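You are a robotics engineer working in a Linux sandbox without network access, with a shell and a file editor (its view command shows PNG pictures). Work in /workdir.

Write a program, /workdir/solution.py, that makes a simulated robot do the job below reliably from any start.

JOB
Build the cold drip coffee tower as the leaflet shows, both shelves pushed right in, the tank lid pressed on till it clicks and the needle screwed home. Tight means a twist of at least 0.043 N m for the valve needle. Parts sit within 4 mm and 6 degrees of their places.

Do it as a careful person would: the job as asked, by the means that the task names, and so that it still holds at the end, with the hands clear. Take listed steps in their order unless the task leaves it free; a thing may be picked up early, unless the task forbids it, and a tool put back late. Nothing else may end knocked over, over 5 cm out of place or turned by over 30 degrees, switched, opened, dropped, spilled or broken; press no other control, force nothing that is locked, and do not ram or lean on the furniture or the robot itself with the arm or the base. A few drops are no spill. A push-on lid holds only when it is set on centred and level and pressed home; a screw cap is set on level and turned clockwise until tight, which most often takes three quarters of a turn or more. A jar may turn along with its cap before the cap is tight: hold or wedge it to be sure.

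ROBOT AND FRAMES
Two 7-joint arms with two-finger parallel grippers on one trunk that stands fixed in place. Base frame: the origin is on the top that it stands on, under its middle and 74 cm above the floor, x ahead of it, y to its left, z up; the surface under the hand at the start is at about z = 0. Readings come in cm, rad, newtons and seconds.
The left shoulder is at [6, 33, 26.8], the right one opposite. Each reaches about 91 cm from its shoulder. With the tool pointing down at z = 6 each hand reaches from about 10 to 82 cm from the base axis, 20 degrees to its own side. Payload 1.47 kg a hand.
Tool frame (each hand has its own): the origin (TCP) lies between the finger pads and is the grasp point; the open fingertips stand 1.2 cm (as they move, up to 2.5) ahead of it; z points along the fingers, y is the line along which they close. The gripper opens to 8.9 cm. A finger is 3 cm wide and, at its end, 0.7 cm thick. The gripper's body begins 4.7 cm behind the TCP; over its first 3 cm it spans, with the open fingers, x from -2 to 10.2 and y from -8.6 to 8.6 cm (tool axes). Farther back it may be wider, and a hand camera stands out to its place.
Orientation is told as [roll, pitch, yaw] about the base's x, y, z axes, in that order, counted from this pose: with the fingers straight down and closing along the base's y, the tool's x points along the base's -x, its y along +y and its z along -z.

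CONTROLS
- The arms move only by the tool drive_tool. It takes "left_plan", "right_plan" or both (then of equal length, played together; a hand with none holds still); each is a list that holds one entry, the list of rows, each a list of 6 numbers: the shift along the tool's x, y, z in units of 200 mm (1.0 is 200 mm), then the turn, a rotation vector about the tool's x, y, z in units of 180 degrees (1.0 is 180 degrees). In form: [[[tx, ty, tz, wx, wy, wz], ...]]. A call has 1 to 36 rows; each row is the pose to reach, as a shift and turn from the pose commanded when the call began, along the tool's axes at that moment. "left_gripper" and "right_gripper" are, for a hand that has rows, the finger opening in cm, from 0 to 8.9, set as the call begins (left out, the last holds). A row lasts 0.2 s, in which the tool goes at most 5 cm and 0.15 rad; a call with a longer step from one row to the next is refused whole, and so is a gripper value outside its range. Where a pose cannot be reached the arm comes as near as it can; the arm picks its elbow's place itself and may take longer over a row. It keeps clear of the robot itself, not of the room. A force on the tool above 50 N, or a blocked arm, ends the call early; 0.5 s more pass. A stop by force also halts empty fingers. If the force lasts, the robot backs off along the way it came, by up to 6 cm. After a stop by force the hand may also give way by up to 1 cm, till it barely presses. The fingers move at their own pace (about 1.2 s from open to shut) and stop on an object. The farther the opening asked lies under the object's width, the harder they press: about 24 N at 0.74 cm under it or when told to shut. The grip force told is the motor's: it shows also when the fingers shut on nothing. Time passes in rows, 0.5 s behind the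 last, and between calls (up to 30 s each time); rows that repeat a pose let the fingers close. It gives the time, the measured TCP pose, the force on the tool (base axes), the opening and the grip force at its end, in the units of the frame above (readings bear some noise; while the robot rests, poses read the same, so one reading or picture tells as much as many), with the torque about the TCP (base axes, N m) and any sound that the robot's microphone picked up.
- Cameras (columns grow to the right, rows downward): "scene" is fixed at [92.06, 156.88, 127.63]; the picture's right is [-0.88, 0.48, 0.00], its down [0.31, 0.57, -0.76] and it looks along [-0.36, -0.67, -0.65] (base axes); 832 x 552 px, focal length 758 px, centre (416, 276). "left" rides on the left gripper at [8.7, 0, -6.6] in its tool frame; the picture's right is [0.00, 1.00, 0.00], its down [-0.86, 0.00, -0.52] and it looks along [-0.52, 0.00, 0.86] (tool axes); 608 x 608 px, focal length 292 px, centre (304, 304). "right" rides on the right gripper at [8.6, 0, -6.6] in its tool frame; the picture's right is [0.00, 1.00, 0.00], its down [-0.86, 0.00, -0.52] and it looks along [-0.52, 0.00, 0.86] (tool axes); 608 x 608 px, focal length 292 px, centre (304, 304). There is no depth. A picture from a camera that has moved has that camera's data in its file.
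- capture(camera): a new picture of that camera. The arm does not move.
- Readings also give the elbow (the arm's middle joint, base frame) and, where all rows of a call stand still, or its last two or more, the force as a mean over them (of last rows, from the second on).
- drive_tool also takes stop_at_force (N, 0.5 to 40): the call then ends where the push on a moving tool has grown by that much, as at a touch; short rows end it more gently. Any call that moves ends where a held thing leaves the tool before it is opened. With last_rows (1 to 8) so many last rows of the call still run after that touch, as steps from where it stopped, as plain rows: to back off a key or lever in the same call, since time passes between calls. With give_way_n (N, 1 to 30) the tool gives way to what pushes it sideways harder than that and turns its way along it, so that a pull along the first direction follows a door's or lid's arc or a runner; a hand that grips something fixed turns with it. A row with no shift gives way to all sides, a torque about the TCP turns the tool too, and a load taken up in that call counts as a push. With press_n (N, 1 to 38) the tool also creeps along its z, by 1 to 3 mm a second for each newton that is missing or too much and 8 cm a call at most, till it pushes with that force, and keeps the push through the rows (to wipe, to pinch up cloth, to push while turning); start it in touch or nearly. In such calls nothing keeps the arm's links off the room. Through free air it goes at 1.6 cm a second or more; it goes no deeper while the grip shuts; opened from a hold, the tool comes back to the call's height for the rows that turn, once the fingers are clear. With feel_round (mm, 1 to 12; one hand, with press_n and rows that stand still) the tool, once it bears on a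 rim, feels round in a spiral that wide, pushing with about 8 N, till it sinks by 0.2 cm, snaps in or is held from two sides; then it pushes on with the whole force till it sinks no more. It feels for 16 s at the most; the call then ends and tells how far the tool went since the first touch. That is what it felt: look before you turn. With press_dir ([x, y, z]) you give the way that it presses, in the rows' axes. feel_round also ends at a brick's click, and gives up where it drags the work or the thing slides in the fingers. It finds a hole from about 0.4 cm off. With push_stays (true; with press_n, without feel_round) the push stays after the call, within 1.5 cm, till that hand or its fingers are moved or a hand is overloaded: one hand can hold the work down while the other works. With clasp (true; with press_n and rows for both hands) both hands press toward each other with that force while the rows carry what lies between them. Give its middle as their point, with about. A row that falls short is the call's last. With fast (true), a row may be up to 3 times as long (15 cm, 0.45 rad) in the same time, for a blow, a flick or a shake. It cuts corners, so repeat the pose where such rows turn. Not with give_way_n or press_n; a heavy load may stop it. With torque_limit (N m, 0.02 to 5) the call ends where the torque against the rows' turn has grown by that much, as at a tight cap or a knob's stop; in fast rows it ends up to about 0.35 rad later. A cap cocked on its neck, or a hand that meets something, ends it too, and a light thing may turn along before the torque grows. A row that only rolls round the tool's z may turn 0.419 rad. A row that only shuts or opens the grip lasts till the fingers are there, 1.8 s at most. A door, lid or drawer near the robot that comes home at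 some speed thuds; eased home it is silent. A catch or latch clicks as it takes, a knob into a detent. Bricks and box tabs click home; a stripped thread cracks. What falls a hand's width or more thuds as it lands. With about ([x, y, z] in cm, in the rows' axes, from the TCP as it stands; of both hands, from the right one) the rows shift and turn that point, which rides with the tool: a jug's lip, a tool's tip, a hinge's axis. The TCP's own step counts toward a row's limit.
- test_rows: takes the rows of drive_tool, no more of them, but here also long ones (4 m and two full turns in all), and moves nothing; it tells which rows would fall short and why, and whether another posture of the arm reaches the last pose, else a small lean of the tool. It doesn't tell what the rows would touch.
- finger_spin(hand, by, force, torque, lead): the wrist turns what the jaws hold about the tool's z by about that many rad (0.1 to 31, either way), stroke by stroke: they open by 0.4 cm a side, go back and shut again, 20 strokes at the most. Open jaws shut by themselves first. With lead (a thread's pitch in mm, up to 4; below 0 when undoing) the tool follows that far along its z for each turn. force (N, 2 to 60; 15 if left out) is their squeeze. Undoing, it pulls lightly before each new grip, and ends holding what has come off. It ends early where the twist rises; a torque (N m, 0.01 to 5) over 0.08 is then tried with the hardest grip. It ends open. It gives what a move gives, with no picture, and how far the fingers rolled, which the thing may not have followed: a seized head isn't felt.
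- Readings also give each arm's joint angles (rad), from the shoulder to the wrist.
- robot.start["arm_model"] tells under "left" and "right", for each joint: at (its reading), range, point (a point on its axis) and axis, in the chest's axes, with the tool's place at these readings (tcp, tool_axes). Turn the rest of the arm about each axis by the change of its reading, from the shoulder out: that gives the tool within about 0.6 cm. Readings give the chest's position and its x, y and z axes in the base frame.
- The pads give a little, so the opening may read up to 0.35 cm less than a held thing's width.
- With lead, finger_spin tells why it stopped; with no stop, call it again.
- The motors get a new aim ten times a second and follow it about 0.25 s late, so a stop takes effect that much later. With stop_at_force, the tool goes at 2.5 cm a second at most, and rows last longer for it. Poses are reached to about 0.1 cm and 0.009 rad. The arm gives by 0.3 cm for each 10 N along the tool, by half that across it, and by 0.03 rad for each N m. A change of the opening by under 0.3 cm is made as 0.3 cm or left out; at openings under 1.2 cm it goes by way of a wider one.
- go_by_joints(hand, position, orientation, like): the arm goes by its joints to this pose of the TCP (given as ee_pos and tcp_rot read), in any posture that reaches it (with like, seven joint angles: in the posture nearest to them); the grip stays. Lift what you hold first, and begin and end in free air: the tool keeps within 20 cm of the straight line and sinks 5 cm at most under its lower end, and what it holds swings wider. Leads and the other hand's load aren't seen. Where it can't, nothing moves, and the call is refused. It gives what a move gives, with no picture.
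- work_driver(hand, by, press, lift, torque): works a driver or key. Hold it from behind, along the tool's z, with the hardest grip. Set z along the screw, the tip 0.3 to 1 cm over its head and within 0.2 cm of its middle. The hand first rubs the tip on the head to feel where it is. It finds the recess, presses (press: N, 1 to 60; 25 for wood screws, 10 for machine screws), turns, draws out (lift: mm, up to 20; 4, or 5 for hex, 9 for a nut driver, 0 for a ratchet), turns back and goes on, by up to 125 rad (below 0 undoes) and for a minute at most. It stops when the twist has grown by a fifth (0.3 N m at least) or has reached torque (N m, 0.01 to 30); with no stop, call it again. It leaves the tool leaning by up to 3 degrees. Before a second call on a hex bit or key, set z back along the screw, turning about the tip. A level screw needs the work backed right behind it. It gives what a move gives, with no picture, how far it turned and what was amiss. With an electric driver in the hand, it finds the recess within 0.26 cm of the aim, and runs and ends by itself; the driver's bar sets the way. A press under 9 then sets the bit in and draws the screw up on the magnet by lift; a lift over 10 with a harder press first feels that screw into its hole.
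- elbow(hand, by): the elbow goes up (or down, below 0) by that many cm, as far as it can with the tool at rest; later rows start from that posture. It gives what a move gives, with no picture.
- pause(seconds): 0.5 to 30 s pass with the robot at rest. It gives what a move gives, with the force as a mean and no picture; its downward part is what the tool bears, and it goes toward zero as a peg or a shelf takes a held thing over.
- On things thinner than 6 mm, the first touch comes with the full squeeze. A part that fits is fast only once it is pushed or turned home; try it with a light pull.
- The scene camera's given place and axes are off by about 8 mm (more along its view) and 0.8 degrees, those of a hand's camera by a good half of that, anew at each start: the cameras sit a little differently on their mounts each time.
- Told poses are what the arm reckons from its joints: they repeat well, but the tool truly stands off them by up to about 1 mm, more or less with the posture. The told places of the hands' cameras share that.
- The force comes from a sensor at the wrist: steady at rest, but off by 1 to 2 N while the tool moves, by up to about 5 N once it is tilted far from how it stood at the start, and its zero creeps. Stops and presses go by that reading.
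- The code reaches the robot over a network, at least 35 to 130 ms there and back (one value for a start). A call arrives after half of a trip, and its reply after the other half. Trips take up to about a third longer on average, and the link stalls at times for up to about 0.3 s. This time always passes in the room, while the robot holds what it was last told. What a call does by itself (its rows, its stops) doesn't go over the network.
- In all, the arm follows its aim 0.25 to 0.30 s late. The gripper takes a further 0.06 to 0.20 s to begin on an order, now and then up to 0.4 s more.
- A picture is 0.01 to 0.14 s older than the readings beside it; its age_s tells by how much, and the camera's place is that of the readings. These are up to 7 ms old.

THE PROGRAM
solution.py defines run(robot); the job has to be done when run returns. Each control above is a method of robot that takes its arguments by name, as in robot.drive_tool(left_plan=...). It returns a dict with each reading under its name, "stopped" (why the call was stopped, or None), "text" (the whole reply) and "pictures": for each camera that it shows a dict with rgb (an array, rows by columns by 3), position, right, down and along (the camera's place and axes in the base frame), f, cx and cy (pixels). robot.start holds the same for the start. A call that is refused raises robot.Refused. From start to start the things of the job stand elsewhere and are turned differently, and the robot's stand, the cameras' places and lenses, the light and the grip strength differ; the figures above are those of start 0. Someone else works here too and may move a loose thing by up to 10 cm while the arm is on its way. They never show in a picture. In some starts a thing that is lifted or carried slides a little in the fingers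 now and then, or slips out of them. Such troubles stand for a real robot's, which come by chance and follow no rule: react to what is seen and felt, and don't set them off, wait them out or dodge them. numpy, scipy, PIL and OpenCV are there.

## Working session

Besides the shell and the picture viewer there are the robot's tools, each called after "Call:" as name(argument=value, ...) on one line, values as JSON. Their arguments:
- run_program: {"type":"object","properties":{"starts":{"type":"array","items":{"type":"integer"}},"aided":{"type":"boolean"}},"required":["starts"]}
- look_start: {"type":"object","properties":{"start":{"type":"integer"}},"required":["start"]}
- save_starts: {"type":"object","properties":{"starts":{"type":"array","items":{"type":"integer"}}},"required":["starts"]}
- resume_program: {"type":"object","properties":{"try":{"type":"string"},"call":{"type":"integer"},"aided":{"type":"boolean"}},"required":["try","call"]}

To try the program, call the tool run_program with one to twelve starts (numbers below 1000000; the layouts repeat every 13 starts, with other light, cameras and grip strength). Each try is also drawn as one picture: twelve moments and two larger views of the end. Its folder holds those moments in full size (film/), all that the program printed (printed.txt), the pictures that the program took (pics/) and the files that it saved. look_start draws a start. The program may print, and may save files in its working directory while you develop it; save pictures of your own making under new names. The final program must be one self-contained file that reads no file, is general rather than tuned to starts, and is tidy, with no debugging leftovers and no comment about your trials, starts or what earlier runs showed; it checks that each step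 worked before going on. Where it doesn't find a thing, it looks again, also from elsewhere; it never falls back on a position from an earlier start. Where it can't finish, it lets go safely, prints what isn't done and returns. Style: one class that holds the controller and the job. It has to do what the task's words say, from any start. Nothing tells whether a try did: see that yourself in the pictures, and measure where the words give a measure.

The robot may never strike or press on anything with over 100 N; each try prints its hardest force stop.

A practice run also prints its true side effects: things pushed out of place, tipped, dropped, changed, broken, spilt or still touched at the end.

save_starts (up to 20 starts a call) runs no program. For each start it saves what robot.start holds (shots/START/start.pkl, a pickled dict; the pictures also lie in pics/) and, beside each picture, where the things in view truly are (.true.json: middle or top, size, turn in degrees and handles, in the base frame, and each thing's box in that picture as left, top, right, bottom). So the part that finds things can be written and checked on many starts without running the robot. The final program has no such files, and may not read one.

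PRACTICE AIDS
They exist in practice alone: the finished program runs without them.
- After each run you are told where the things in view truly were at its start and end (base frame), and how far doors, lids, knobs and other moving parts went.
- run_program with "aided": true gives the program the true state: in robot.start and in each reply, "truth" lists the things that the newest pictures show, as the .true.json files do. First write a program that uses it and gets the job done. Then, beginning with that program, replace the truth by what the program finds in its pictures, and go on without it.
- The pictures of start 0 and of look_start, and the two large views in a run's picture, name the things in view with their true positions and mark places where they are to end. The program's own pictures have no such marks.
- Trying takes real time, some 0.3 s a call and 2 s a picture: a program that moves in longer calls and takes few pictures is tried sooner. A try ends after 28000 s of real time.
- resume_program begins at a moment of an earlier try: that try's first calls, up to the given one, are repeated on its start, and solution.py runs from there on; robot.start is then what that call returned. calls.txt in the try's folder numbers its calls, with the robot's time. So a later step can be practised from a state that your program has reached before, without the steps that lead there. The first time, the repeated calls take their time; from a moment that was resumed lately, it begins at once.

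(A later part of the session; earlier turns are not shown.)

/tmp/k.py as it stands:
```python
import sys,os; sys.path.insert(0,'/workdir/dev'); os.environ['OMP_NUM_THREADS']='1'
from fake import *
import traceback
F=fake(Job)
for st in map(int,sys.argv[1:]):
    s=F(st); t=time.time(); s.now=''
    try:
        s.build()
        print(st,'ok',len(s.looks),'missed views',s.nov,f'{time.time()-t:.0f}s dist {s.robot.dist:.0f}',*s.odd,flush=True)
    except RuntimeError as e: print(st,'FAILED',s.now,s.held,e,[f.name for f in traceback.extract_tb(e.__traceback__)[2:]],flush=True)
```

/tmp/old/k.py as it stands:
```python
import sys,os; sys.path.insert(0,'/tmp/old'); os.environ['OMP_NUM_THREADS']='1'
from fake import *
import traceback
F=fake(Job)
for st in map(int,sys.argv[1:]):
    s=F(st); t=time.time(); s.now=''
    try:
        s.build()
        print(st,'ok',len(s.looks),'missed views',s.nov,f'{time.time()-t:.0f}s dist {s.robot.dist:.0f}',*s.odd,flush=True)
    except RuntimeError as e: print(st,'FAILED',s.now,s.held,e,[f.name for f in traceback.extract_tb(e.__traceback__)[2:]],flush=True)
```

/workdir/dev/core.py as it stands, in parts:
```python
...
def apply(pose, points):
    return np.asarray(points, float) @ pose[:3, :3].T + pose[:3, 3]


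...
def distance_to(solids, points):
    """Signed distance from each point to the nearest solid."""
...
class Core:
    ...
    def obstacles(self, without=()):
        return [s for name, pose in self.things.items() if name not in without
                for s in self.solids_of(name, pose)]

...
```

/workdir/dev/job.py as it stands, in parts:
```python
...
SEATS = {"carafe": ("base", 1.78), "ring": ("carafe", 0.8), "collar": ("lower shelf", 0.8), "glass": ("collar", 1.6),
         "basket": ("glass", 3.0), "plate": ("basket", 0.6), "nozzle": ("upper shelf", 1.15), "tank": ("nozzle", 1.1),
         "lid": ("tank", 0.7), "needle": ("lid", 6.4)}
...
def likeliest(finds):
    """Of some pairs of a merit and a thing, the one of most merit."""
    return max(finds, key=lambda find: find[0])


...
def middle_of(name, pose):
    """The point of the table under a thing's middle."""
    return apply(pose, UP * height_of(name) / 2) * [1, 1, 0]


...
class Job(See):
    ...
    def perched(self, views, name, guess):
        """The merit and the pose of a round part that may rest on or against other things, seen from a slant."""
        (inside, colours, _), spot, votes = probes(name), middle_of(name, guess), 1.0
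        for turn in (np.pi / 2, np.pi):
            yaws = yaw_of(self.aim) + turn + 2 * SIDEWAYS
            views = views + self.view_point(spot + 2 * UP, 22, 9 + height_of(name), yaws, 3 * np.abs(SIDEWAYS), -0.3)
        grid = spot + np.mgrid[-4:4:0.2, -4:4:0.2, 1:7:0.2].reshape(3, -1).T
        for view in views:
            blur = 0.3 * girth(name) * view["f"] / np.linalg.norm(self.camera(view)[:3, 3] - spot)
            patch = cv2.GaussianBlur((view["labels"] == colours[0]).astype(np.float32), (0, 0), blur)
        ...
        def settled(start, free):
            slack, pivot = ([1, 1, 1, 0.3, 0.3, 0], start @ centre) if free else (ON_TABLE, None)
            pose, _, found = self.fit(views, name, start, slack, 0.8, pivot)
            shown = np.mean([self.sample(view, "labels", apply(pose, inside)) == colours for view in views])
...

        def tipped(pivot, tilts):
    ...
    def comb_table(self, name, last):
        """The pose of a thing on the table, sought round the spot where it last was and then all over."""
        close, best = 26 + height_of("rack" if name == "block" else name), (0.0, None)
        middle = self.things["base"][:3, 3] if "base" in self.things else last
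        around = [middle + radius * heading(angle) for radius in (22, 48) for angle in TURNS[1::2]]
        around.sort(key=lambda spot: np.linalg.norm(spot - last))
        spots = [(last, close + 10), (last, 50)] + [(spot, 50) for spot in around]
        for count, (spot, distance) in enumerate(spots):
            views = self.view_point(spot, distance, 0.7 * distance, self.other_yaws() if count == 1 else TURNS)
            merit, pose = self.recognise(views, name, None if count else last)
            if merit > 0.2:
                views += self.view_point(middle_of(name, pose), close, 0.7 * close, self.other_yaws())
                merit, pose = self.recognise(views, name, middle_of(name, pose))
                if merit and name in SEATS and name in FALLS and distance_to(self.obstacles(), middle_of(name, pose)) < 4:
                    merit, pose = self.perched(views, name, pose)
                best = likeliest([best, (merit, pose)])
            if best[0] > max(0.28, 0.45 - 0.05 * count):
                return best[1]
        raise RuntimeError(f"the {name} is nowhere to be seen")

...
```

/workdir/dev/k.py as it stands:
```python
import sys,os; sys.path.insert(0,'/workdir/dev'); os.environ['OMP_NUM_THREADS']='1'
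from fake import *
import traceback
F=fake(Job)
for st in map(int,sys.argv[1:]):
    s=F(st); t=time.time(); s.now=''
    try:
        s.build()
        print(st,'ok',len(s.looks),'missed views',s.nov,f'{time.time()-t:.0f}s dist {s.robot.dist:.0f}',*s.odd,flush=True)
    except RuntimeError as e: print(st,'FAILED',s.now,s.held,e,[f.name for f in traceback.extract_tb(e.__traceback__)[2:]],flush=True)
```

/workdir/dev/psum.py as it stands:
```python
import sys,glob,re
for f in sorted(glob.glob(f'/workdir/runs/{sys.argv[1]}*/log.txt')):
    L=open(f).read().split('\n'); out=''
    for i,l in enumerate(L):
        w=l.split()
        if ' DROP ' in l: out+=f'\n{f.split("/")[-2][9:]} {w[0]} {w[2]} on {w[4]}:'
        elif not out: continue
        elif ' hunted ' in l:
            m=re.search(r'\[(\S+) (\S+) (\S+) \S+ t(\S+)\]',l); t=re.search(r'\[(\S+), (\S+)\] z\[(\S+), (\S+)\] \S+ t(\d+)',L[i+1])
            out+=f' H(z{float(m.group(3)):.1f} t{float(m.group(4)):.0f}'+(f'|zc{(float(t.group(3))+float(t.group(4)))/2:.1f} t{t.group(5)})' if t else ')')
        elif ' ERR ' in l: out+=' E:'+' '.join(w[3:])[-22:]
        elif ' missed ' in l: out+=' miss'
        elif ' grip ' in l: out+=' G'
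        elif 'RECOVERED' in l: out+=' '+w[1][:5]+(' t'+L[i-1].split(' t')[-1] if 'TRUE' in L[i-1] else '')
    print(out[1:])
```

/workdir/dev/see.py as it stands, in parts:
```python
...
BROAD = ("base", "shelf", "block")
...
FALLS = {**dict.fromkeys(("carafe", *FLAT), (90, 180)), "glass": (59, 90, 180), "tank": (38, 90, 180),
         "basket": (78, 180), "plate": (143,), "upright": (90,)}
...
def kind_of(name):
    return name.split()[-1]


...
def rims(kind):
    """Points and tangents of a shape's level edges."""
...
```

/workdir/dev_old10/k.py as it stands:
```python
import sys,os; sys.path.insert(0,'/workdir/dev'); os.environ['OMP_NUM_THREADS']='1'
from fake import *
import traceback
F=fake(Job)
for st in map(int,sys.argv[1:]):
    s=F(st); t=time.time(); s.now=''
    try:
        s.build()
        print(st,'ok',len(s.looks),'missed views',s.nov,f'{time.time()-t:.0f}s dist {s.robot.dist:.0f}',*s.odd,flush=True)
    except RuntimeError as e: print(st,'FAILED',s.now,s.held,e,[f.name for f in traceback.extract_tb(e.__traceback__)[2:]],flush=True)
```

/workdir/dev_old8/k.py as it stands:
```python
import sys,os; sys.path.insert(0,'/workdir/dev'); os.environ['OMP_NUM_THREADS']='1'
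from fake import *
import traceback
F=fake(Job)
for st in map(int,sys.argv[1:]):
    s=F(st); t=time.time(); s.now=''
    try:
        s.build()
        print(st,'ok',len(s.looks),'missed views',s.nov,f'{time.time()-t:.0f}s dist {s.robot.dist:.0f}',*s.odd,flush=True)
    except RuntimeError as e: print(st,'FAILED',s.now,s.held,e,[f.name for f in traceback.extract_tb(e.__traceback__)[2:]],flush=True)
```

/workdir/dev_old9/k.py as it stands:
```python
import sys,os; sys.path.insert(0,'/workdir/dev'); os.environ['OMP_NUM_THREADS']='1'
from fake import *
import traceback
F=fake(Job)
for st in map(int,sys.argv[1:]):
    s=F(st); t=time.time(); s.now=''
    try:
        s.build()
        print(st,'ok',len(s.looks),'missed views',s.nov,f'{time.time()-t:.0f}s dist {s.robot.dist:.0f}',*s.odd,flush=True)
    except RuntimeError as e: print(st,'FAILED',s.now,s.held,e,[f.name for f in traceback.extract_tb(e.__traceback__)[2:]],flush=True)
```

```bash
cd /workdir; python3 dev/psum.py 081 | cut -c1-220
```

```text
157 #88 plate on base: H(z2.9 t0|zc3.8 t0) G RECOV t0 G
157 #162 nozzle on lower: H(z0.8 t2|zc2.1 t0) G RECOV t0 G
157 #209 lid on base: H(z3.9 t90|zc3.7 t90) G H(z0.0 t0|zc0.8 t0) G RECOV t0 G
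157 #294 collar on base: H(z2.6 t0|zc3.5 t0) G RECOV t0 G
157 #373 basket on lower: H(z2.3 t81|zc2.4 t78) G RECOV t0 G
157 #453 ring on lower: H(z0.0 t0|zc0.8 t0) G RECOV t0 G
157 #506 glass on base: H(z1.3 t59|zc2.8 t59) G RECOV t0 G
157 #552 tank on base: H(z0.0 t0|zc3.5 t0) G RECOV t0
159 #64 nozzle on upper: H(z0.5 t20|zc1.7 t21) G RECOV t0 G
159 #107 basket on upper: H(z0.6 t19|zc2.5 t20) G RECOV t0 H(z0.0 t0|zc1.2 t0) G
159 #160 plate on upper: H(z1.0 t0|zc2.2 t0) G RECOV t0 G
159 #206 collar on base: H(z-0.9 t6|zc0.9 t180) H(z-0.9 t3|zc0.9 t180) G RECOV t180 G
159 #304 lid on base: H(z2.6 t0|zc3.4 t0) G RECOV t0 G
159 #348 ring on base: H(z1.7 t0) G H(z0.0 t0|zc0.8 t0) G RECOV t0 H(z0.0 t0|zc3.0 t0) G
159 #438 glass on upper: H(z2.2 t89|zc2.5 t90) G miss H(z2.1 t90|zc2.5 t90) G H(z2.5 t90|zc2.5 t90) G RECOV t0 G
159 #550 tank on base: H(z2.6 t0|zc6.1 t0) G RECOV t0
161 #57 basket on lower: H(z0.5 t18|zc2.5 t20) G RECOV t0 G
161 #109 collar on base: H(z0.0 t46|zc3.1 t140) miss H(z2.6 t90|zc3.1 t140) E: posture reaches there E: posture reaches there E: posture reaches there E: posture reaches there UNREC G
161 #216 plate on base: H(z2.0 t34|zc1.2 t143) E:s no room for the hand E:s no room for the hand E:s no room for the hand E:s no room for the hand UNREC G
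161 #242 ring on lower: H(z0.6 t17|zc1.6 t18) G RECOV t0 G
161 #288 lid on lower: H(z0.8 t1|zc1.8 t0) G RECOV t0 G
161 #328 nozzle on lower: H(z1.0 t0|zc2.1 t0) G RECOV t0 H(z0.0 t0|zc3.0 t0) G
161 #379 glass on lower: H(z0.9 t46|zc3.1 t46) G RECOV t0 G
161 #455 tank on lower: H(z2.9 t90|zc2.9 t90) G RECOV t0
```

```bash
cd /workdir; python3 - <<'E'
p='/workdir/dev/job.py'; s=open(p).read()
old='''            return found * np.sqrt(shown) * (0.72 if pose[2, 2] < -0.9 else 0.8) * (0.9 if free else 1), pose
'''
new='''            sunk = apply(pose, rims(name)[:, :3])[:, 2].min() < -0.3
            return 0.8 * found * np.sqrt(shown) * 0.9 ** (free + (pose[2, 2] < -0.9) + 6 * sunk), pose
'''
assert old in s
new='''            sunk, inverted = apply(pose, rims(name)[:, :3])[:, 2].min() < -0.3, pose[2, 2] < -0.9
            return found * np.sqrt(shown) * (0.4 if sunk else 0.72 if inverted else 0.8) * (0.9 if free else 1), pose
'''
s=s.replace(old,new); open(p,'w').write(s)
E
rm dev/pcases.pkl; sed -i 's/runs\/08\[0-9\]\*/runs\/081*/' dev/rec3.py; (time timeout 570 python3 dev/rec3.py all) 2>&1 | cut -c1-90
```

```text
157 112 plate z3.8 t0->0 m0.57 e0.3 0.56/0.57 12s
157 173 nozzle z2.2 t0->2 m0.56 e0.3 0.54/0.56 13s
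157 234 lid z3.7 t90->90 m0.47 e0.2 0.47/0.44 9s
157 319 collar z3.5 t0->0 m0.55 e0.0 0.55/0.51 15s
157 384 basket z2.4 t78->81 m0.32 e0.2 0.29/0.32 13s
157 471 ring z0.9 t0->0 m0.64 e0.1 0.64/0.59 16s
157 571 tank z3.6 t0->0 m0.55 e0.1 0.55/0.49 16s
159 75 nozzle z1.7 t21->21 m0.49 e0.1 0.36/0.49 8s
159 119 basket z2.5 t20->19 m0.52 e0.1 0.40/0.52 14s
159 171 plate z2.2 t0->0 m0.68 e0.1 0.68/0.63 10s
159 230 collar z0.9 t180->180 m0.58 e0.1 0.58/0.32 7s
159 319 lid z3.4 t0->0 m0.68 e0.0 0.68/0.64 11s
159 448 glass z2.5 t90->67 m0.26 e0.7 0.23/0.26 10s BAD
159 489 glass z2.5 t90->90 m0.30 e0.6 0.30/0.26 9s BAD
159 569 tank z6.2 t0->0 m0.61 e0.1 0.61/0.45 14s
161 68 basket z2.5 t20->18 m0.47 e0.2 0.26/0.47 9s
161 133 collar z3.1 t140->48 m0.34 e3.8 0.25/0.34 9s BAD
161 226 plate z1.2 t143->143 m0.56 e0.2 0.56/0.53 6s
161 256 ring z1.6 t18->17 m0.53 e0.1 0.33/0.53 12s
161 298 lid z1.8 t0->1 m0.55 e0.2 0.51/0.55 11s
161 338 nozzle z2.2 t0->0 m0.57 e0.2 0.57/0.57 10s
161 393 glass z3.1 t46->22 m0.18 e1.5 0.16/0.18 9s BAD
4 bad of 22 good merits [0.32 0.5  0.55]

real	2m52.690s
user	5m33.275s
sys	0m4.961s
```

```bash
cd /workdir; python3 - <<'E'
p='/workdir/dev/job.py'; s=open(p).read()
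old=s[s.index("                if merit and name in SEATS and name in FALLS"):s.index("                best = likeliest([best, (merit, pose)])")]
new='''                if merit and name in FALLS and distance_to(broad, middle_of(name, pose)) < 4:
                    merit, pose = likeliest([(0.7 * merit, pose), self.perched(views, name, pose)])
'''
s=s.replace(old,new)
s=s.replace('''        spots = [(last, close + 10), (last, 50)] + [(spot, 50) for spot in around]
''','''        spots = [(last, close + 10), (last, 50)] + [(spot, 50) for spot in around]
        broad = self.obstacles([other for other in self.things if kind_of(other) not in BROAD])
''')
s=s.replace('''        """The merit and the pose of a round part that may rest on or against other things, seen from a slant."""''','''        """The merit and the pose of a round part that may rest on or against a broad thing, seen from a slant."""''')
open(p,'w').write(s)
E
sed -n 178,228p dev/job.py; sed -n 288,312p dev/job.py; python3 dev/build.py /tmp/sol.py; awk 'length>120' /tmp/sol.py; (time timeout 400 python3 dev/rec2.py t) 2>&1 | cut -c1-100
```

```text
        return merit > least

    def recognise(self, views, name, near=None):
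        """The merit and the pose of the likeliest way in which a thing stands or lies on the table."""
        # A flat or long thing may lie across others, so only those that look like it are taken out for it.
        known = [other for other in self.things
                 if name in SEATS or other == "leaflet" or SHAPES[kind_of(other)][0] == SHAPES[kind_of(name)][0]]
        broad = [other for other in self.things if name in SEATS and kind_of(other) in BROAD]
        views, finds = [self.blanked(view, known) for view in views], []
        for fall in (0, *FALLS.get(kind_of(name), ())):
            over = self.things if fall and name in UPRIGHTS else broad
            merit, pose = self.search(views, name, near, fall, over)
            if merit and fall and name in UPRIGHTS:
                merit, pose = self.propped(views, name, pose)
            finds.append((merit * (0.87 if fall == 180 else 0.75 if name in UPRIGHTS and not fall else 1), pose))
        self.note("recognise", name, *[merit for merit, _ in finds])
        return likeliest(finds)

    def perched(self, views, name, guess):
        """The merit and the pose of a round part that may rest on or against a broad thing, seen from a slant."""
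        (inside, colours, _), spot, votes = probes(name), middle_of(name, guess), 1.0
        for turn in (np.pi / 2, np.pi):
            yaws = yaw_of(self.aim) + turn + 2 * SIDEWAYS
            views = views + self.view_point(spot + 2 * UP, 22, 9 + height_of(name), yaws, 3 * np.abs(SIDEWAYS), -0.3)
        grid = spot + np.mgrid[-4:4:0.2, -4:4:0.2, 1:7:0.2].reshape(3, -1).T
        for view in views:
            blur = 0.3 * girth(name) * view["f"] / np.linalg.norm(self.camera(view)[:3, 3] - spot)
            patch = cv2.GaussianBlur((view["labels"] == colours[0]).astype(np.float32), (0, 0), blur)
            votes *= 0.01 + self.sample({**view, "patch": patch}, "patch", grid)
        middle, centre = grid[votes.argmax()], frame(inside.mean(axis=0))

        def settled(start, free):
            slack, pivot = ([1, 1, 1, 0.3, 0.3, 0], start @ centre) if free else (ON_TABLE, None)
            pose, _, found = self.fit(views, name, start, slack, 0.8, pivot)
            shown = np.mean([self.sample(view, "labels", apply(pose, inside)) == colours for view in views])
            sunk, inverted = apply(pose, rims(name)[:, :3])[:, 2].min() < -0.3, pose[2, 2] < -0.9
            return found * np.sqrt(shown) * (0.4 if sunk else 0.72 if inverted else 0.8) * (0.9 if free else 1), pose

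        def tipped(pivot, tilts):
            turns = [(tilt, yaw) for tilt in tilts for yaw in np.arange(0, 6, 0.7 / max(np.sin(tilt), 0.1))]
            return [settled(pivot @ frame(rotation=spin("yz", turn)) @ np.linalg.inv(centre), True) for turn in turns]

        rests = [guess] + [standing(middle * [1, 1, 0]) @ resting(name, fall) for fall in (0, 180)]
        finds = [settled(shifted(rest, level * UP), False) for rest in rests for level in (0, 1.0, 2.3, 2.6)]
        finds += tipped(frame(middle), TURNS[:7])
        for _ in range(3):
            finds += tipped(likeliest(finds)[1] @ centre, (0, 0.4))
        self.note("perched", name, *[merit for merit, _ in finds[:12]], likeliest(finds[12:])[0])
        return likeliest(finds)

    def propped(self, views, name, pose):

    def comb_table(self, name, last):
        """The pose of a thing on the table, sought round the spot where it last was and then all over."""
        close, best = 26 + height_of("rack" if name == "block" else name), (0.0, None)
        middle = self.things["base"][:3, 3] if "base" in self.things else last
        around = [middle + radius * heading(angle) for radius in (22, 48) for angle in TURNS[1::2]]
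        around.sort(key=lambda spot: np.linalg.norm(spot - last))
        spots = [(last, close + 10), (last, 50)] + [(spot, 50) for spot in around]
        broad = self.obstacles([other for other in self.things if kind_of(other) not in BROAD])
        for count, (spot, distance) in enumerate(spots):
            views = self.view_point(spot, distance, 0.7 * distance, self.other_yaws() if count == 1 else TURNS)
            merit, pose = self.recognise(views, name, None if count else last)
            if merit > 0.2:
                views += self.view_point(middle_of(name, pose), close, 0.7 * close, self.other_yaws())
                merit, pose = self.recognise(views, name, middle_of(name, pose))
                if merit and name in FALLS and distance_to(broad, middle_of(name, pose)) < 4:
                    merit, pose = likeliest([(0.7 * merit, pose), self.perched(views, name, pose)])
                best = likeliest([best, (merit, pose)])
            if best[0] > max(0.28, 0.45 - 0.05 * count):
                return best[1]
        raise RuntimeError(f"the {name} is nowhere to be seen")

    def calibrate(self, views):
        """Measures the base together with the camera's place on the hand."""
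        for reach in (1.5, 0.5):
1918 lines; longest 120
048_54 397 lid z0.8 t180->0 m0.63 e0.1 [0.59] 2s BAD
048_54 452 lid z0.8 t180->0 m0.68 e0.1 [0.64] 2s BAD
050_60 79 carafe z3.6 t0->180 m0.13 e0.0 [0.13] 2s BAD
055_93 77 carafe z3.6 t0->0 m0.10 e0.1 [0.06] 1s BAD
055_93 504 lid z0.8 t180->0 m0.39 e0.1 [0.36] 1s BAD
045_40 176 lid z2.3 t45->90 m0.20 e1.1 [0.12] 1s BAD
045_43 86 basket z2.4 t78->99 m0.20 e7.0 [0.23 / 0.20] 9s BAD
045_43 154 collar z1.9 t0->90 m0.38 e0.7 [0.26 / 0.32] 5s BAD
045_44 173 lid z1.9 t155->0 m0.61 e1.1 [0.40] 1s BAD
045_47 89 basket z2.4 t78->78 m0.27 e0.1 [0.11] 3s BAD
045_47 176 lid z1.7 t161->0 m0.70 e0.9 [0.54] 1s BAD
045_50 63 glass z2.5 t90->59 m0.32 e1.4 [0.23 / 0.28] 8s BAD
12 bad of 141

real	4m20.800s
user	8m3.063s
sys	0m22.115s
```

```bash
cd /workdir && ls dev && (time python3 dev/k.py 2) 2>&1 | tail -15
```

```text
__pycache__
all.sh
build.py
built_046.py
built_063.py
built_065.py
built_078.py
cal.py
cases.pkl
cases.py
core.py
dbg.py
drop.py
ed.py
exp.py
fake.py
fallen.py
fitdev.py
full.py
holds.py
job.py
k.py
k2.py
lay.py
layouts.pkl
leaf.py
lib.py
mont.py
mounts011.pkl
offline.py
ortho.py
ov.py
pcases.pkl
perch.py
psum.py
rec.py
rec2.py
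rec3.py
see.py
slip.py
st_at_needle.pkl
st_at_needle031.pkl
st_basket.pkl
st_basket_held.pkl
st_carafe.pkl
st_collar.pkl
st_collar_held.pkl
st_firstupright.pkl
st_firstupright_held.pkl
st_glass.pkl
st_glass_held.pkl
st_lid.pkl
st_lid028.pkl
st_lid_held.pkl
st_lowershelf.pkl
st_lowershelf_held.pkl
st_needle_held.pkl
st_needle_held029.pkl
st_needle_in.pkl
st_needle_in030.pkl
st_nozzle.pkl
st_nozzle_held.pkl
st_plate.pkl
st_plate023.pkl
st_plate_held.pkl
st_pressed.pkl
st_ring.pkl
st_ring_held.pkl
st_secondupright.pkl
st_secondupright_held.pkl
st_survey.pkl
st_survey1.pkl
st_tank.pkl
st_tank_held.pkl
st_uppershelf.pkl
st_uppershelf_held.pkl
surv.py
sv.py
tip.py
up.py
   grasp basket [0.   0.55 3.64] -0.25
2 ok 77 missed views 0 25s dist 96

real	0m25.209s
user	0m24.814s
sys	0m0.248s
```

```bash
cd /workdir && (time python3 dev/k.py 3) 2>&1 | tail -15
```

```text
   set down plate left
   drag [24.1 24.6] [39.1 29.1] 33.0
   grasp base [ 0.   -4.3   3.64] 0.0
3 ok 88 missed views 0 30s dist 95 needle- needle*+

real	0m30.797s
user	0m30.531s
sys	0m0.260s
```

```bash
cd /workdir && python3 dev/build.py && cp solution.py dev/built_082.py && wc -l solution.py && python3 -c "import ast;ast.parse(open('solution.py').read())" && head -60 solution.py
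```

```text
1918 lines; longest 120
1917 solution.py
"""Builds the cold drip coffee tower.

Lengths are in cm. Each part is modelled as a stack of slabs; it is found by its colour and measured by
fitting the model's edges to the pictures of the hand's camera. One arm does the building, along ways that
are planned round the things found, and each step is checked by sight or touch before the next.
"""
from contextlib import suppress
from functools import lru_cache
from itertools import product

import cv2
import numpy as np
from scipy.spatial import ConvexHull
from scipy.spatial.transform import Rotation

# ---- geometry and the robot ----

UP = np.array([0.0, 0.0, 1.0])
TOOL_DOWN = np.diag([-1.0, 1.0, -1.0])
HANDS = ("left", "right")
FULL_OPEN = 8.9
TURNS = np.arange(12) * np.pi / 6
JOINT_BOUNDS = np.array([(-3.0, -1.2, -2.0, 0.3, -3.2, -1.7, -3.2), (3.0, 1.9, 2.0, 3.2, 3.2, 3.0, 3.2)])

MAST = np.array([(0, 0, 3, 6.0), (0, 0, 10, 5.0), (-9, 0, 11, 3.5)]
                + [(-1 - 19 * t, 0, 12 + 76 * t, 3.0) for t in np.linspace(0, 1.2, 20)])


def unit(v):
    v = np.asarray(v, float)
    return v / np.linalg.norm(v, axis=-1, keepdims=True)


def heading(angle):
    return np.array([np.cos(angle), np.sin(angle), 0.0])


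def frame(position=(0, 0, 0), rotation=np.eye(3)):
    pose = np.eye(4)
    pose[:3, :3], pose[:3, 3] = rotation, position
    return pose


def spin(axis, angle):
    return Rotation.from_euler(axis, angle).as_matrix()


def standing(position, yaw=0.0):
    return frame(position, spin("z", yaw))


def tool_pose(position, yaw, lean=0.0):
    """Fingers down, the camera toward yaw + pi; a positive lean lifts the camera's side."""
    return frame(position, spin("z", yaw) @ spin("y", lean) @ TOOL_DOWN)


def shifted(pose, offset):
    return frame(offset) @ pose
```

Call:
run_program(starts=[163,164,165,166,167,168])

```text
start 163: the program ran to its end; ended at 1031 s after 607 calls; force stops 0; side effects: none; picture: runs/082_start163/film.png
truly, at the start (base frame, cm): slate base middle [40.4, 22.4, 1.3], turned 47.0 degrees; slotted upright middle [7.8, 8.4, 12.8], turned 48.0 degrees; slotted shelf middle [43.2, 1.7, 0.5], turned -44.0 degrees; slotted upright middle [11.5, 12.5, 12.8], turned 48.0 degrees; slotted shelf middle [20.4, -10.5, 0.5], turned 111.0 degrees; coffee carafe middle [41.6, 40.8, 3.6], turned 85.0 degrees; funnel ring middle [55.9, 4.9, 0.9], turned -69.0 degrees; rubber collar middle [54.3, 29.7, 0.9], turned 6.0 degrees; brew glass middle [53.9, 15.5, 3.1], turned -81.0 degrees; coffee basket middle [63.1, 12.9, 2.0], turned -34.0 degrees; shower plate middle [64.9, 22.2, 1.2], turned -143.0 degrees; drip nozzle middle [49.3, 52.3, 1.2], turned -149.0 degrees; water tank middle [57.0, 49.2, 3.6], turned 45.0 degrees; tank lid middle [58.1, 39.0, 0.8], turned -38.0 degrees; valve needle middle [30.5, 34.5, 0.8], turned -70.0 degrees; leaflet middle [28.6, 59.7, 13.3], turned 42.0 degrees
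truly, at the end (base frame, cm): slate base middle [40.4, 22.4, 1.3], turned 47.0 degrees; slotted upright middle [36.9, 18.6, 13.2], turned 47.0 degrees; slotted shelf middle [41.6, 21.4, 11.1], turned 47.0 degrees; slotted upright middle [44.0, 26.2, 13.2], turned 47.0 degrees; slotted shelf middle [41.6, 21.3, 22.7], turned 47.0 degrees; coffee carafe middle [40.3, 22.3, 4.4], turned 43.0 degrees; funnel ring middle [40.3, 22.3, 8.2], turned -51.0 degrees; rubber collar middle [40.4, 22.5, 11.7], turned 21.0 degrees; brew glass middle [40.4, 22.4, 14.0], turned -34.0 degrees; coffee basket middle [40.5, 22.4, 16.1], turned -48.0 degrees; shower plate middle [40.4, 22.4, 18.7], turned 24.0 degrees; drip nozzle middle [40.4, 22.5, 23.2], turned 76.0 degrees; water tank middle [40.5, 22.5, 26.8], turned 116.0 degrees; tank lid middle [40.5, 22.5, 30.6], turned 61.0 degrees; valve needle middle [40.5, 22.5, 28.7], turned -127.0 degrees; leaflet middle [28.6, 59.7, 13.3], turned 42.0 degrees
The tower is built.

start 164: the program ran to its end; ended at 1088 s after 606 calls; force stops 0; side effects: none; picture: runs/082_start164/film.png
truly, at the start (base frame, cm): slate base middle [38.4, 19.3, 1.3], turned 42.0 degrees; slotted upright middle [8.7, 7.5, 12.8], turned 10.0 degrees; slotted shelf middle [44.6, -0.9, 0.5], turned -136.0 degrees; slotted upright middle [14.1, 8.4, 12.8], turned 10.0 degrees; slotted shelf middle [28.1, -10.1, 0.5], turned 118.0 degrees; coffee carafe middle [75.9, 27.0, 3.6], turned 174.0 degrees; funnel ring middle [53.3, 15.1, 0.9], turned 168.0 degrees; rubber collar middle [45.6, 47.3, 0.9], turned 12.0 degrees; brew glass middle [62.7, 17.8, 3.1], turned -140.0 degrees; coffee basket middle [63.3, 38.8, 2.0],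 turned 169.0 degrees; shower plate middle [72.7, 47.2, 1.2], turned 43.0 degrees; drip nozzle middle [63.3, 54.8, 1.2], turned -154.0 degrees; water tank middle [52.7, 36.8, 3.6], turned -149.0 degrees; tank lid middle [82.2, 39.4, 0.8], turned 154.0 degrees; valve needle middle [36.8, 35.4, 0.8], turned -25.0 degrees; leaflet middle [33.8, 58.3, 13.3], turned 44.0 degrees
truly, at the end (base frame, cm): slate base middle [38.4, 19.3, 1.3], turned 42.0 degrees; slotted upright middle [34.5, 15.8, 13.2], turned 42.0 degrees; slotted shelf middle [39.5, 18.1, 11.1], turned 42.0 degrees; slotted upright middle [42.2, 22.8, 13.2], turned 42.0 degrees; slotted shelf middle [39.5, 18.1, 22.7], turned 42.0 degrees; coffee carafe middle [38.4, 19.3, 4.4], turned 156.0 degrees; funnel ring middle [38.3, 19.3, 8.2], turned -180.0 degrees; rubber collar middle [38.5, 19.3, 11.7], turned -95.0 degrees; brew glass middle [38.5, 19.4, 14.0], turned -158.0 degrees; coffee basket middle [38.6, 19.4, 16.1], turned 31.0 degrees; shower plate middle [38.6, 19.4, 18.7], turned -5.0 degrees; drip nozzle middle [38.4, 19.3, 23.2], turned 67.0 degrees; water tank middle [38.5, 19.4, 26.8], turned 23.0 degrees; tank lid middle [38.5, 19.4, 30.6], turned -152.0 degrees; valve needle middle [38.5, 19.4, 28.7], turned -86.0 degrees; leaflet middle [33.8, 58.3, 13.3], turned 44.0 degrees
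second upright: something is in its way
lid: it slipped out of the fingers
The tower is built.

start 165: the program ran to its end; ended at 1171 s after 672 calls; force stops 0; side effects: none; picture: runs/082_start165/film.png
truly, at the start (base frame, cm): slate base middle [35.4, 31.7, 1.3], turned 86.0 degrees; slotted upright middle [29.9, 0.1, 12.8], turned 68.0 degrees; slotted shelf middle [51.7, 27.2, 0.5], turned -102.0 degrees; slotted upright middle [31.9, 5.2, 12.8], turned 68.0 degrees; slotted shelf middle [47.6, -2.1, 0.5], turned 94.0 degrees; coffee carafe middle [28.1, 63.1, 3.6], turned -144.0 degrees; funnel ring middle [18.0, 34.9, 0.9], turned 54.0 degrees; rubber collar middle [40.9, 51.3, 0.9], turned 116.0 degrees; brew glass middle [32.5, 51.4, 3.1], turned 6.0 degrees; coffee basket middle [16.7, 23.9, 2.0], turned 84.0 degrees; shower plate middle [51.3, 62.4, 1.2], turned 172.0 degrees; drip nozzle middle [50.2, 50.8, 1.2], turned -138.0 degrees; water tank middle [26.4, 75.0, 3.6], turned 30.0 degrees; tank lid middle [52.7, 74.3, 0.8], turned -134.0 degrees; valve needle middle [11.1, 11.0, 0.8], turned -65.0 degrees; parts block middle [31.9, 5.2, 2.3], turned 68.0 degrees
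truly, at the end (base frame, cm): slate base middle [35.4, 31.7, 1.3], turned 86.0 degrees; slotted upright middle [35.0, 26.6, 13.2], turned 86.0 degrees; slotted shelf middle [37.0, 31.6, 11.1], turned 86.0 degrees; slotted upright middle [35.8, 36.9, 13.2], turned 86.0 degrees; slotted shelf middle [37.0, 31.6, 22.7], turned 85.0 degrees; coffee carafe middle [35.4, 31.8, 4.4], turned 152.0 degrees; funnel ring middle [35.3, 31.8, 8.2], turned -130.0 degrees; rubber collar middle [35.3, 31.8, 11.7], turned -159.0 degrees; brew glass middle [35.3, 31.9, 14.0], turned -179.0 degrees; coffee basket middle [35.3, 31.8, 16.1], turned 170.0 degrees; shower plate middle [35.4, 31.8, 18.7], turned -72.0 degrees; drip nozzle middle [35.4, 31.6, 23.2], turned -80.0 degrees; water tank middle [35.3, 31.6, 26.8], turned 161.0 degrees; tank lid middle [35.3, 31.6, 30.6], turned -34.0 degrees; valve needle middle [35.3, 31.6, 28.7], turned -143.0 degrees; leaflet middle [4.8, 66.0, 13.3], turned 93.0 degrees
The tower is built.

start 166: the program ran to its end; ended at 1078 s after 612 calls; force stops 0; side effects: none; picture: runs/082_start166/film.png
truly, at the start (base frame, cm): slate base middle [30.2, 25.6, 1.3], turned 163.0 degrees; slotted upright middle [20.9, -2.8, 12.8], turned 71.0 degrees; slotted shelf middle [54.2, 7.5, 0.5], turned 108.0 degrees; slotted upright middle [22.7, 2.4, 12.8], turned 71.0 degrees; slotted shelf middle [39.8, -11.2, 0.5], turned -159.0 degrees; coffee carafe middle [35.9, 41.5, 3.6], turned 146.0 degrees; funnel ring middle [40.8, 6.1, 0.9], turned 56.0 degrees; rubber collar middle [56.2, 24.7, 0.9], turned -144.0 degrees; brew glass middle [25.3, 56.2, 3.1], turned 130.0 degrees; coffee basket middle [49.8, 39.8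, 2.0], turned -130.0 degrees; shower plate middle [27.0, 66.9, 1.2], turned 50.0 degrees; drip nozzle middle [41.0, 52.1, 1.2], turned 157.0 degrees; water tank middle [36.3, 64.3, 3.6], turned 109.0 degrees; tank lid middle [53.2, 55.4, 0.8], turned 116.0 degrees; valve needle middle [44.1, 24.5, 0.8], turned -35.0 degrees; parts block middle [22.7, 2.4, 2.3], turned 71.0 degrees
truly, at the end (base frame, cm): slate base middle [31.7, 21.0, 1.3], turned 164.0 degrees; slotted upright middle [26.7, 22.5, 13.2], turned -16.0 degrees; slotted shelf middle [31.2, 19.6, 11.1], turned -17.0 degrees; slotted upright middle [36.7, 19.6, 13.2], turned -17.0 degrees; slotted shelf middle [31.3, 19.5, 22.7], turned -17.0 degrees; coffee carafe middle [31.7, 21.1, 4.4], turned 100.0 degrees; funnel ring middle [31.7, 21.1, 8.2], turned 70.0 degrees; rubber collar middle [31.6, 21.1, 11.7], turned 85.0 degrees; brew glass middle [31.5, 21.1, 14.0], turned 19.0 degrees; coffee basket middle [31.6, 21.1, 16.1], turned 153.0 degrees; shower plate middle [31.6, 21.1, 18.7], turned -87.0 degrees; drip nozzle middle [31.7, 21.1, 23.2], turned -10.0 degrees; water tank middle [31.8, 21.1, 26.8], turned -140.0 degrees; tank lid middle [31.8, 21.1, 30.6], turned -105.0 degrees; valve needle middle [31.8, 21.1, 28.7], turned -177.0 degrees; leaflet middle [2.0, 62.1, 13.3], turned 88.0 degrees
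The tower is built.

start 167: the program ran to its end; ended at 993 s after 581 calls; force stops 0; side effects: none; picture: runs/082_start167/film.png
truly, at the start (base frame, cm): slate base middle [42.7, 25.9, 1.3], turned 28.0 degrees; slotted upright middle [21.1, 6.5, 12.8], turned 53.0 degrees; slotted shelf middle [46.0, 5.6, 0.5], turned 55.0 degrees; slotted upright middle [24.5, 10.9, 12.8], turned 53.0 degrees; slotted shelf middle [32.1, -6.4, 0.5], turned -58.0 degrees; coffee carafe middle [43.5, 54.7, 3.6], turned -103.0 degrees; funnel ring middle [55.9, 17.2, 0.9], turned 85.0 degrees; rubber collar middle [64.1, 29.1, 0.9], turned -46.0 degrees; brew glass middle [34.0, 40.6, 3.1], turned -136.0 degrees; coffee basket middle [47.4, 45.0, 2.0], turned 146.0 degrees; shower plate middle [55.4, 36.5, 1.2], turned 31.0 degrees; drip nozzle middle [58.5, 47.4, 1.2], turned -81.0 degrees; water tank middle [69.7, 57.6, 3.6], turned -50.0 degrees; tank lid middle [75.6, 52.5, 0.8], turned 133.0 degrees; valve needle middle [28.0, 35.4, 0.8], turned 77.0 degrees; leaflet middle [24.4, 65.1, 13.3], turned 55.0 degrees
truly, at the end (base frame, cm): slate base middle [42.7, 25.9, 1.3], turned 28.0 degrees; slotted upright middle [38.2, 23.5, 13.2], turned 28.0 degrees; slotted shelf middle [43.5, 24.5, 11.1], turned 28.0 degrees; slotted upright middle [47.4, 28.4, 13.2], turned 28.0 degrees; slotted shelf middle [43.5, 24.6, 22.7], turned 28.0 degrees; coffee carafe middle [42.7, 26.0, 4.4], turned -136.0 degrees; funnel ring middle [42.7, 26.1, 8.2], turned 83.0 degrees; rubber collar middle [42.7, 25.9, 11.7], turned -138.0 degrees; brew glass middle [42.6, 26.0, 14.0], turned 156.0 degrees; coffee basket middle [42.6, 25.9, 16.1], turned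 113.0 degrees; shower plate middle [42.5, 25.9, 18.7], turned -61.0 degrees; drip nozzle middle [42.8, 26.0, 23.2], turned 156.0 degrees; water tank middle [42.7, 26.0, 26.8], turned -53.0 degrees; tank lid middle [42.7, 26.0, 30.6], turned 7.0 degrees; valve needle middle [42.7, 26.0, 28.7], turned 170.0 degrees; leaflet middle [24.4, 65.1, 13.3], turned 55.0 degrees
The tower is built.

start 168: the program ran to its end; ended at 966 s after 555 calls; force stops 0; side effects: none; picture: runs/082_start168/film.png
truly, at the start (base frame, cm): slate base middle [38.3, 18.9, 1.3], turned -142.0 degrees; slotted upright middle [8.8, 9.6, 12.8], turned 13.0 degrees; slotted shelf middle [38.5, -4.4, 0.5], turned -40.0 degrees; slotted upright middle [14.1, 10.8, 12.8], turned 13.0 degrees; slotted shelf middle [18.7, -11.0, 0.5], turned 44.0 degrees; coffee carafe middle [52.2, 14.4, 3.6], turned 121.0 degrees; funnel ring middle [50.2, 3.4, 0.9], turned 147.0 degrees; rubber collar middle [66.3, 11.2, 0.9], turned -42.0 degrees; brew glass middle [51.0, 30.7, 3.1], turned 149.0 degrees; coffee basket middle [61.6, 20.8, 2.0], turned 138.0 degrees; shower plate middle [54.7, 43.7, 1.2], turned 173.0 degrees; drip nozzle middle [78.9, 34.0, 1.2], turned 44.0 degrees; water tank middle [62.4, 47.8, 3.6], turned 39.0 degrees; tank lid middle [71.6, 42.0, 0.8], turned -139.0 degrees; valve needle middle [25.0, 2.1, 0.8], turned -66.0 degrees; leaflet middle [29.4, 56.6, 13.3], turned 58.0 degrees
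truly, at the end (base frame, cm): slate base middle [38.3, 18.9, 1.3], turned -142.0 degrees; slotted upright middle [34.2, 15.7, 13.2], turned 38.0 degrees; slotted shelf middle [39.3, 17.7, 11.1], turned 38.0 degrees; slotted upright middle [42.4, 22.1, 13.2], turned 38.0 degrees; slotted shelf middle [39.3, 17.7, 22.7], turned 38.0 degrees; coffee carafe middle [38.3, 18.9, 4.4], turned 159.0 degrees; funnel ring middle [38.3, 18.8, 8.2], turned 155.0 degrees; rubber collar middle [38.2, 18.9, 11.7], turned -91.0 degrees; brew glass middle [38.3, 19.0, 14.0], turned 97.0 degrees; coffee basket middle [38.3, 18.9, 16.1], turned 116.0 degrees; shower plate middle [38.3, 18.8, 18.7], turned 151.0 degrees; drip nozzle middle [38.3, 19.0, 23.2], turned -103.0 degrees; water tank middle [38.3, 19.1, 26.8], turned 130.0 degrees; tank lid middle [38.3, 19.1, 30.6], turned -51.0 degrees; valve needle middle [38.3, 19.1, 28.7], turned -20.0 degrees; leaflet middle [29.4, 56.6, 13.3], turned 58.0 degrees
The tower is built.
```

View /workdir/runs/082_start164/film.png

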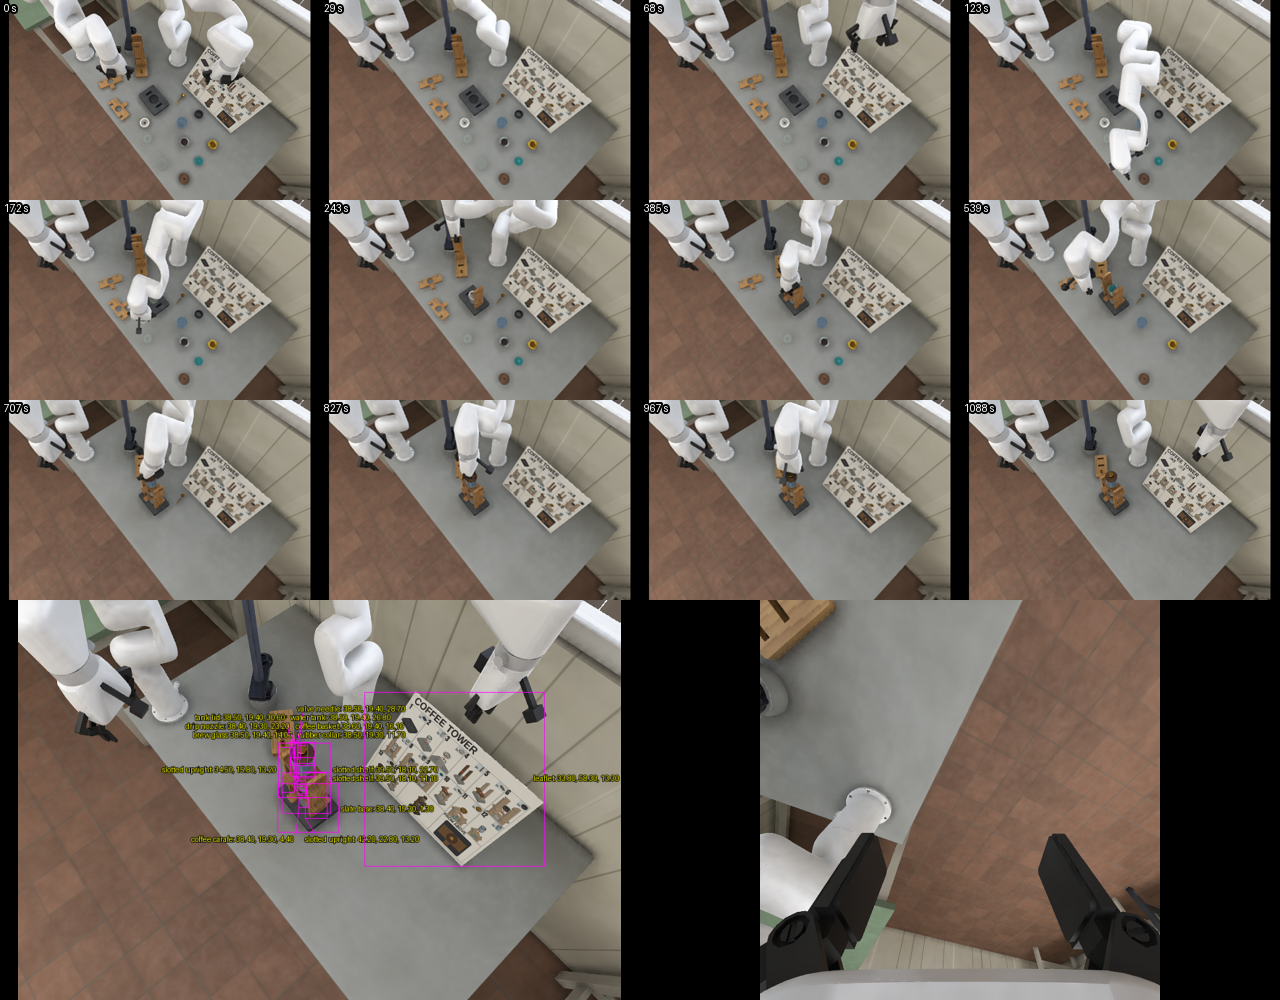

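```bash
cd /workdir && ls runs/082_start164 && cat runs/082_start164/printed.txt | head -40
```

```text
calls.txt
film
film.png
pics
printed.txt
solution.py
second upright: something is in its way
lid: it slipped out of the fingers
The tower is built.
```

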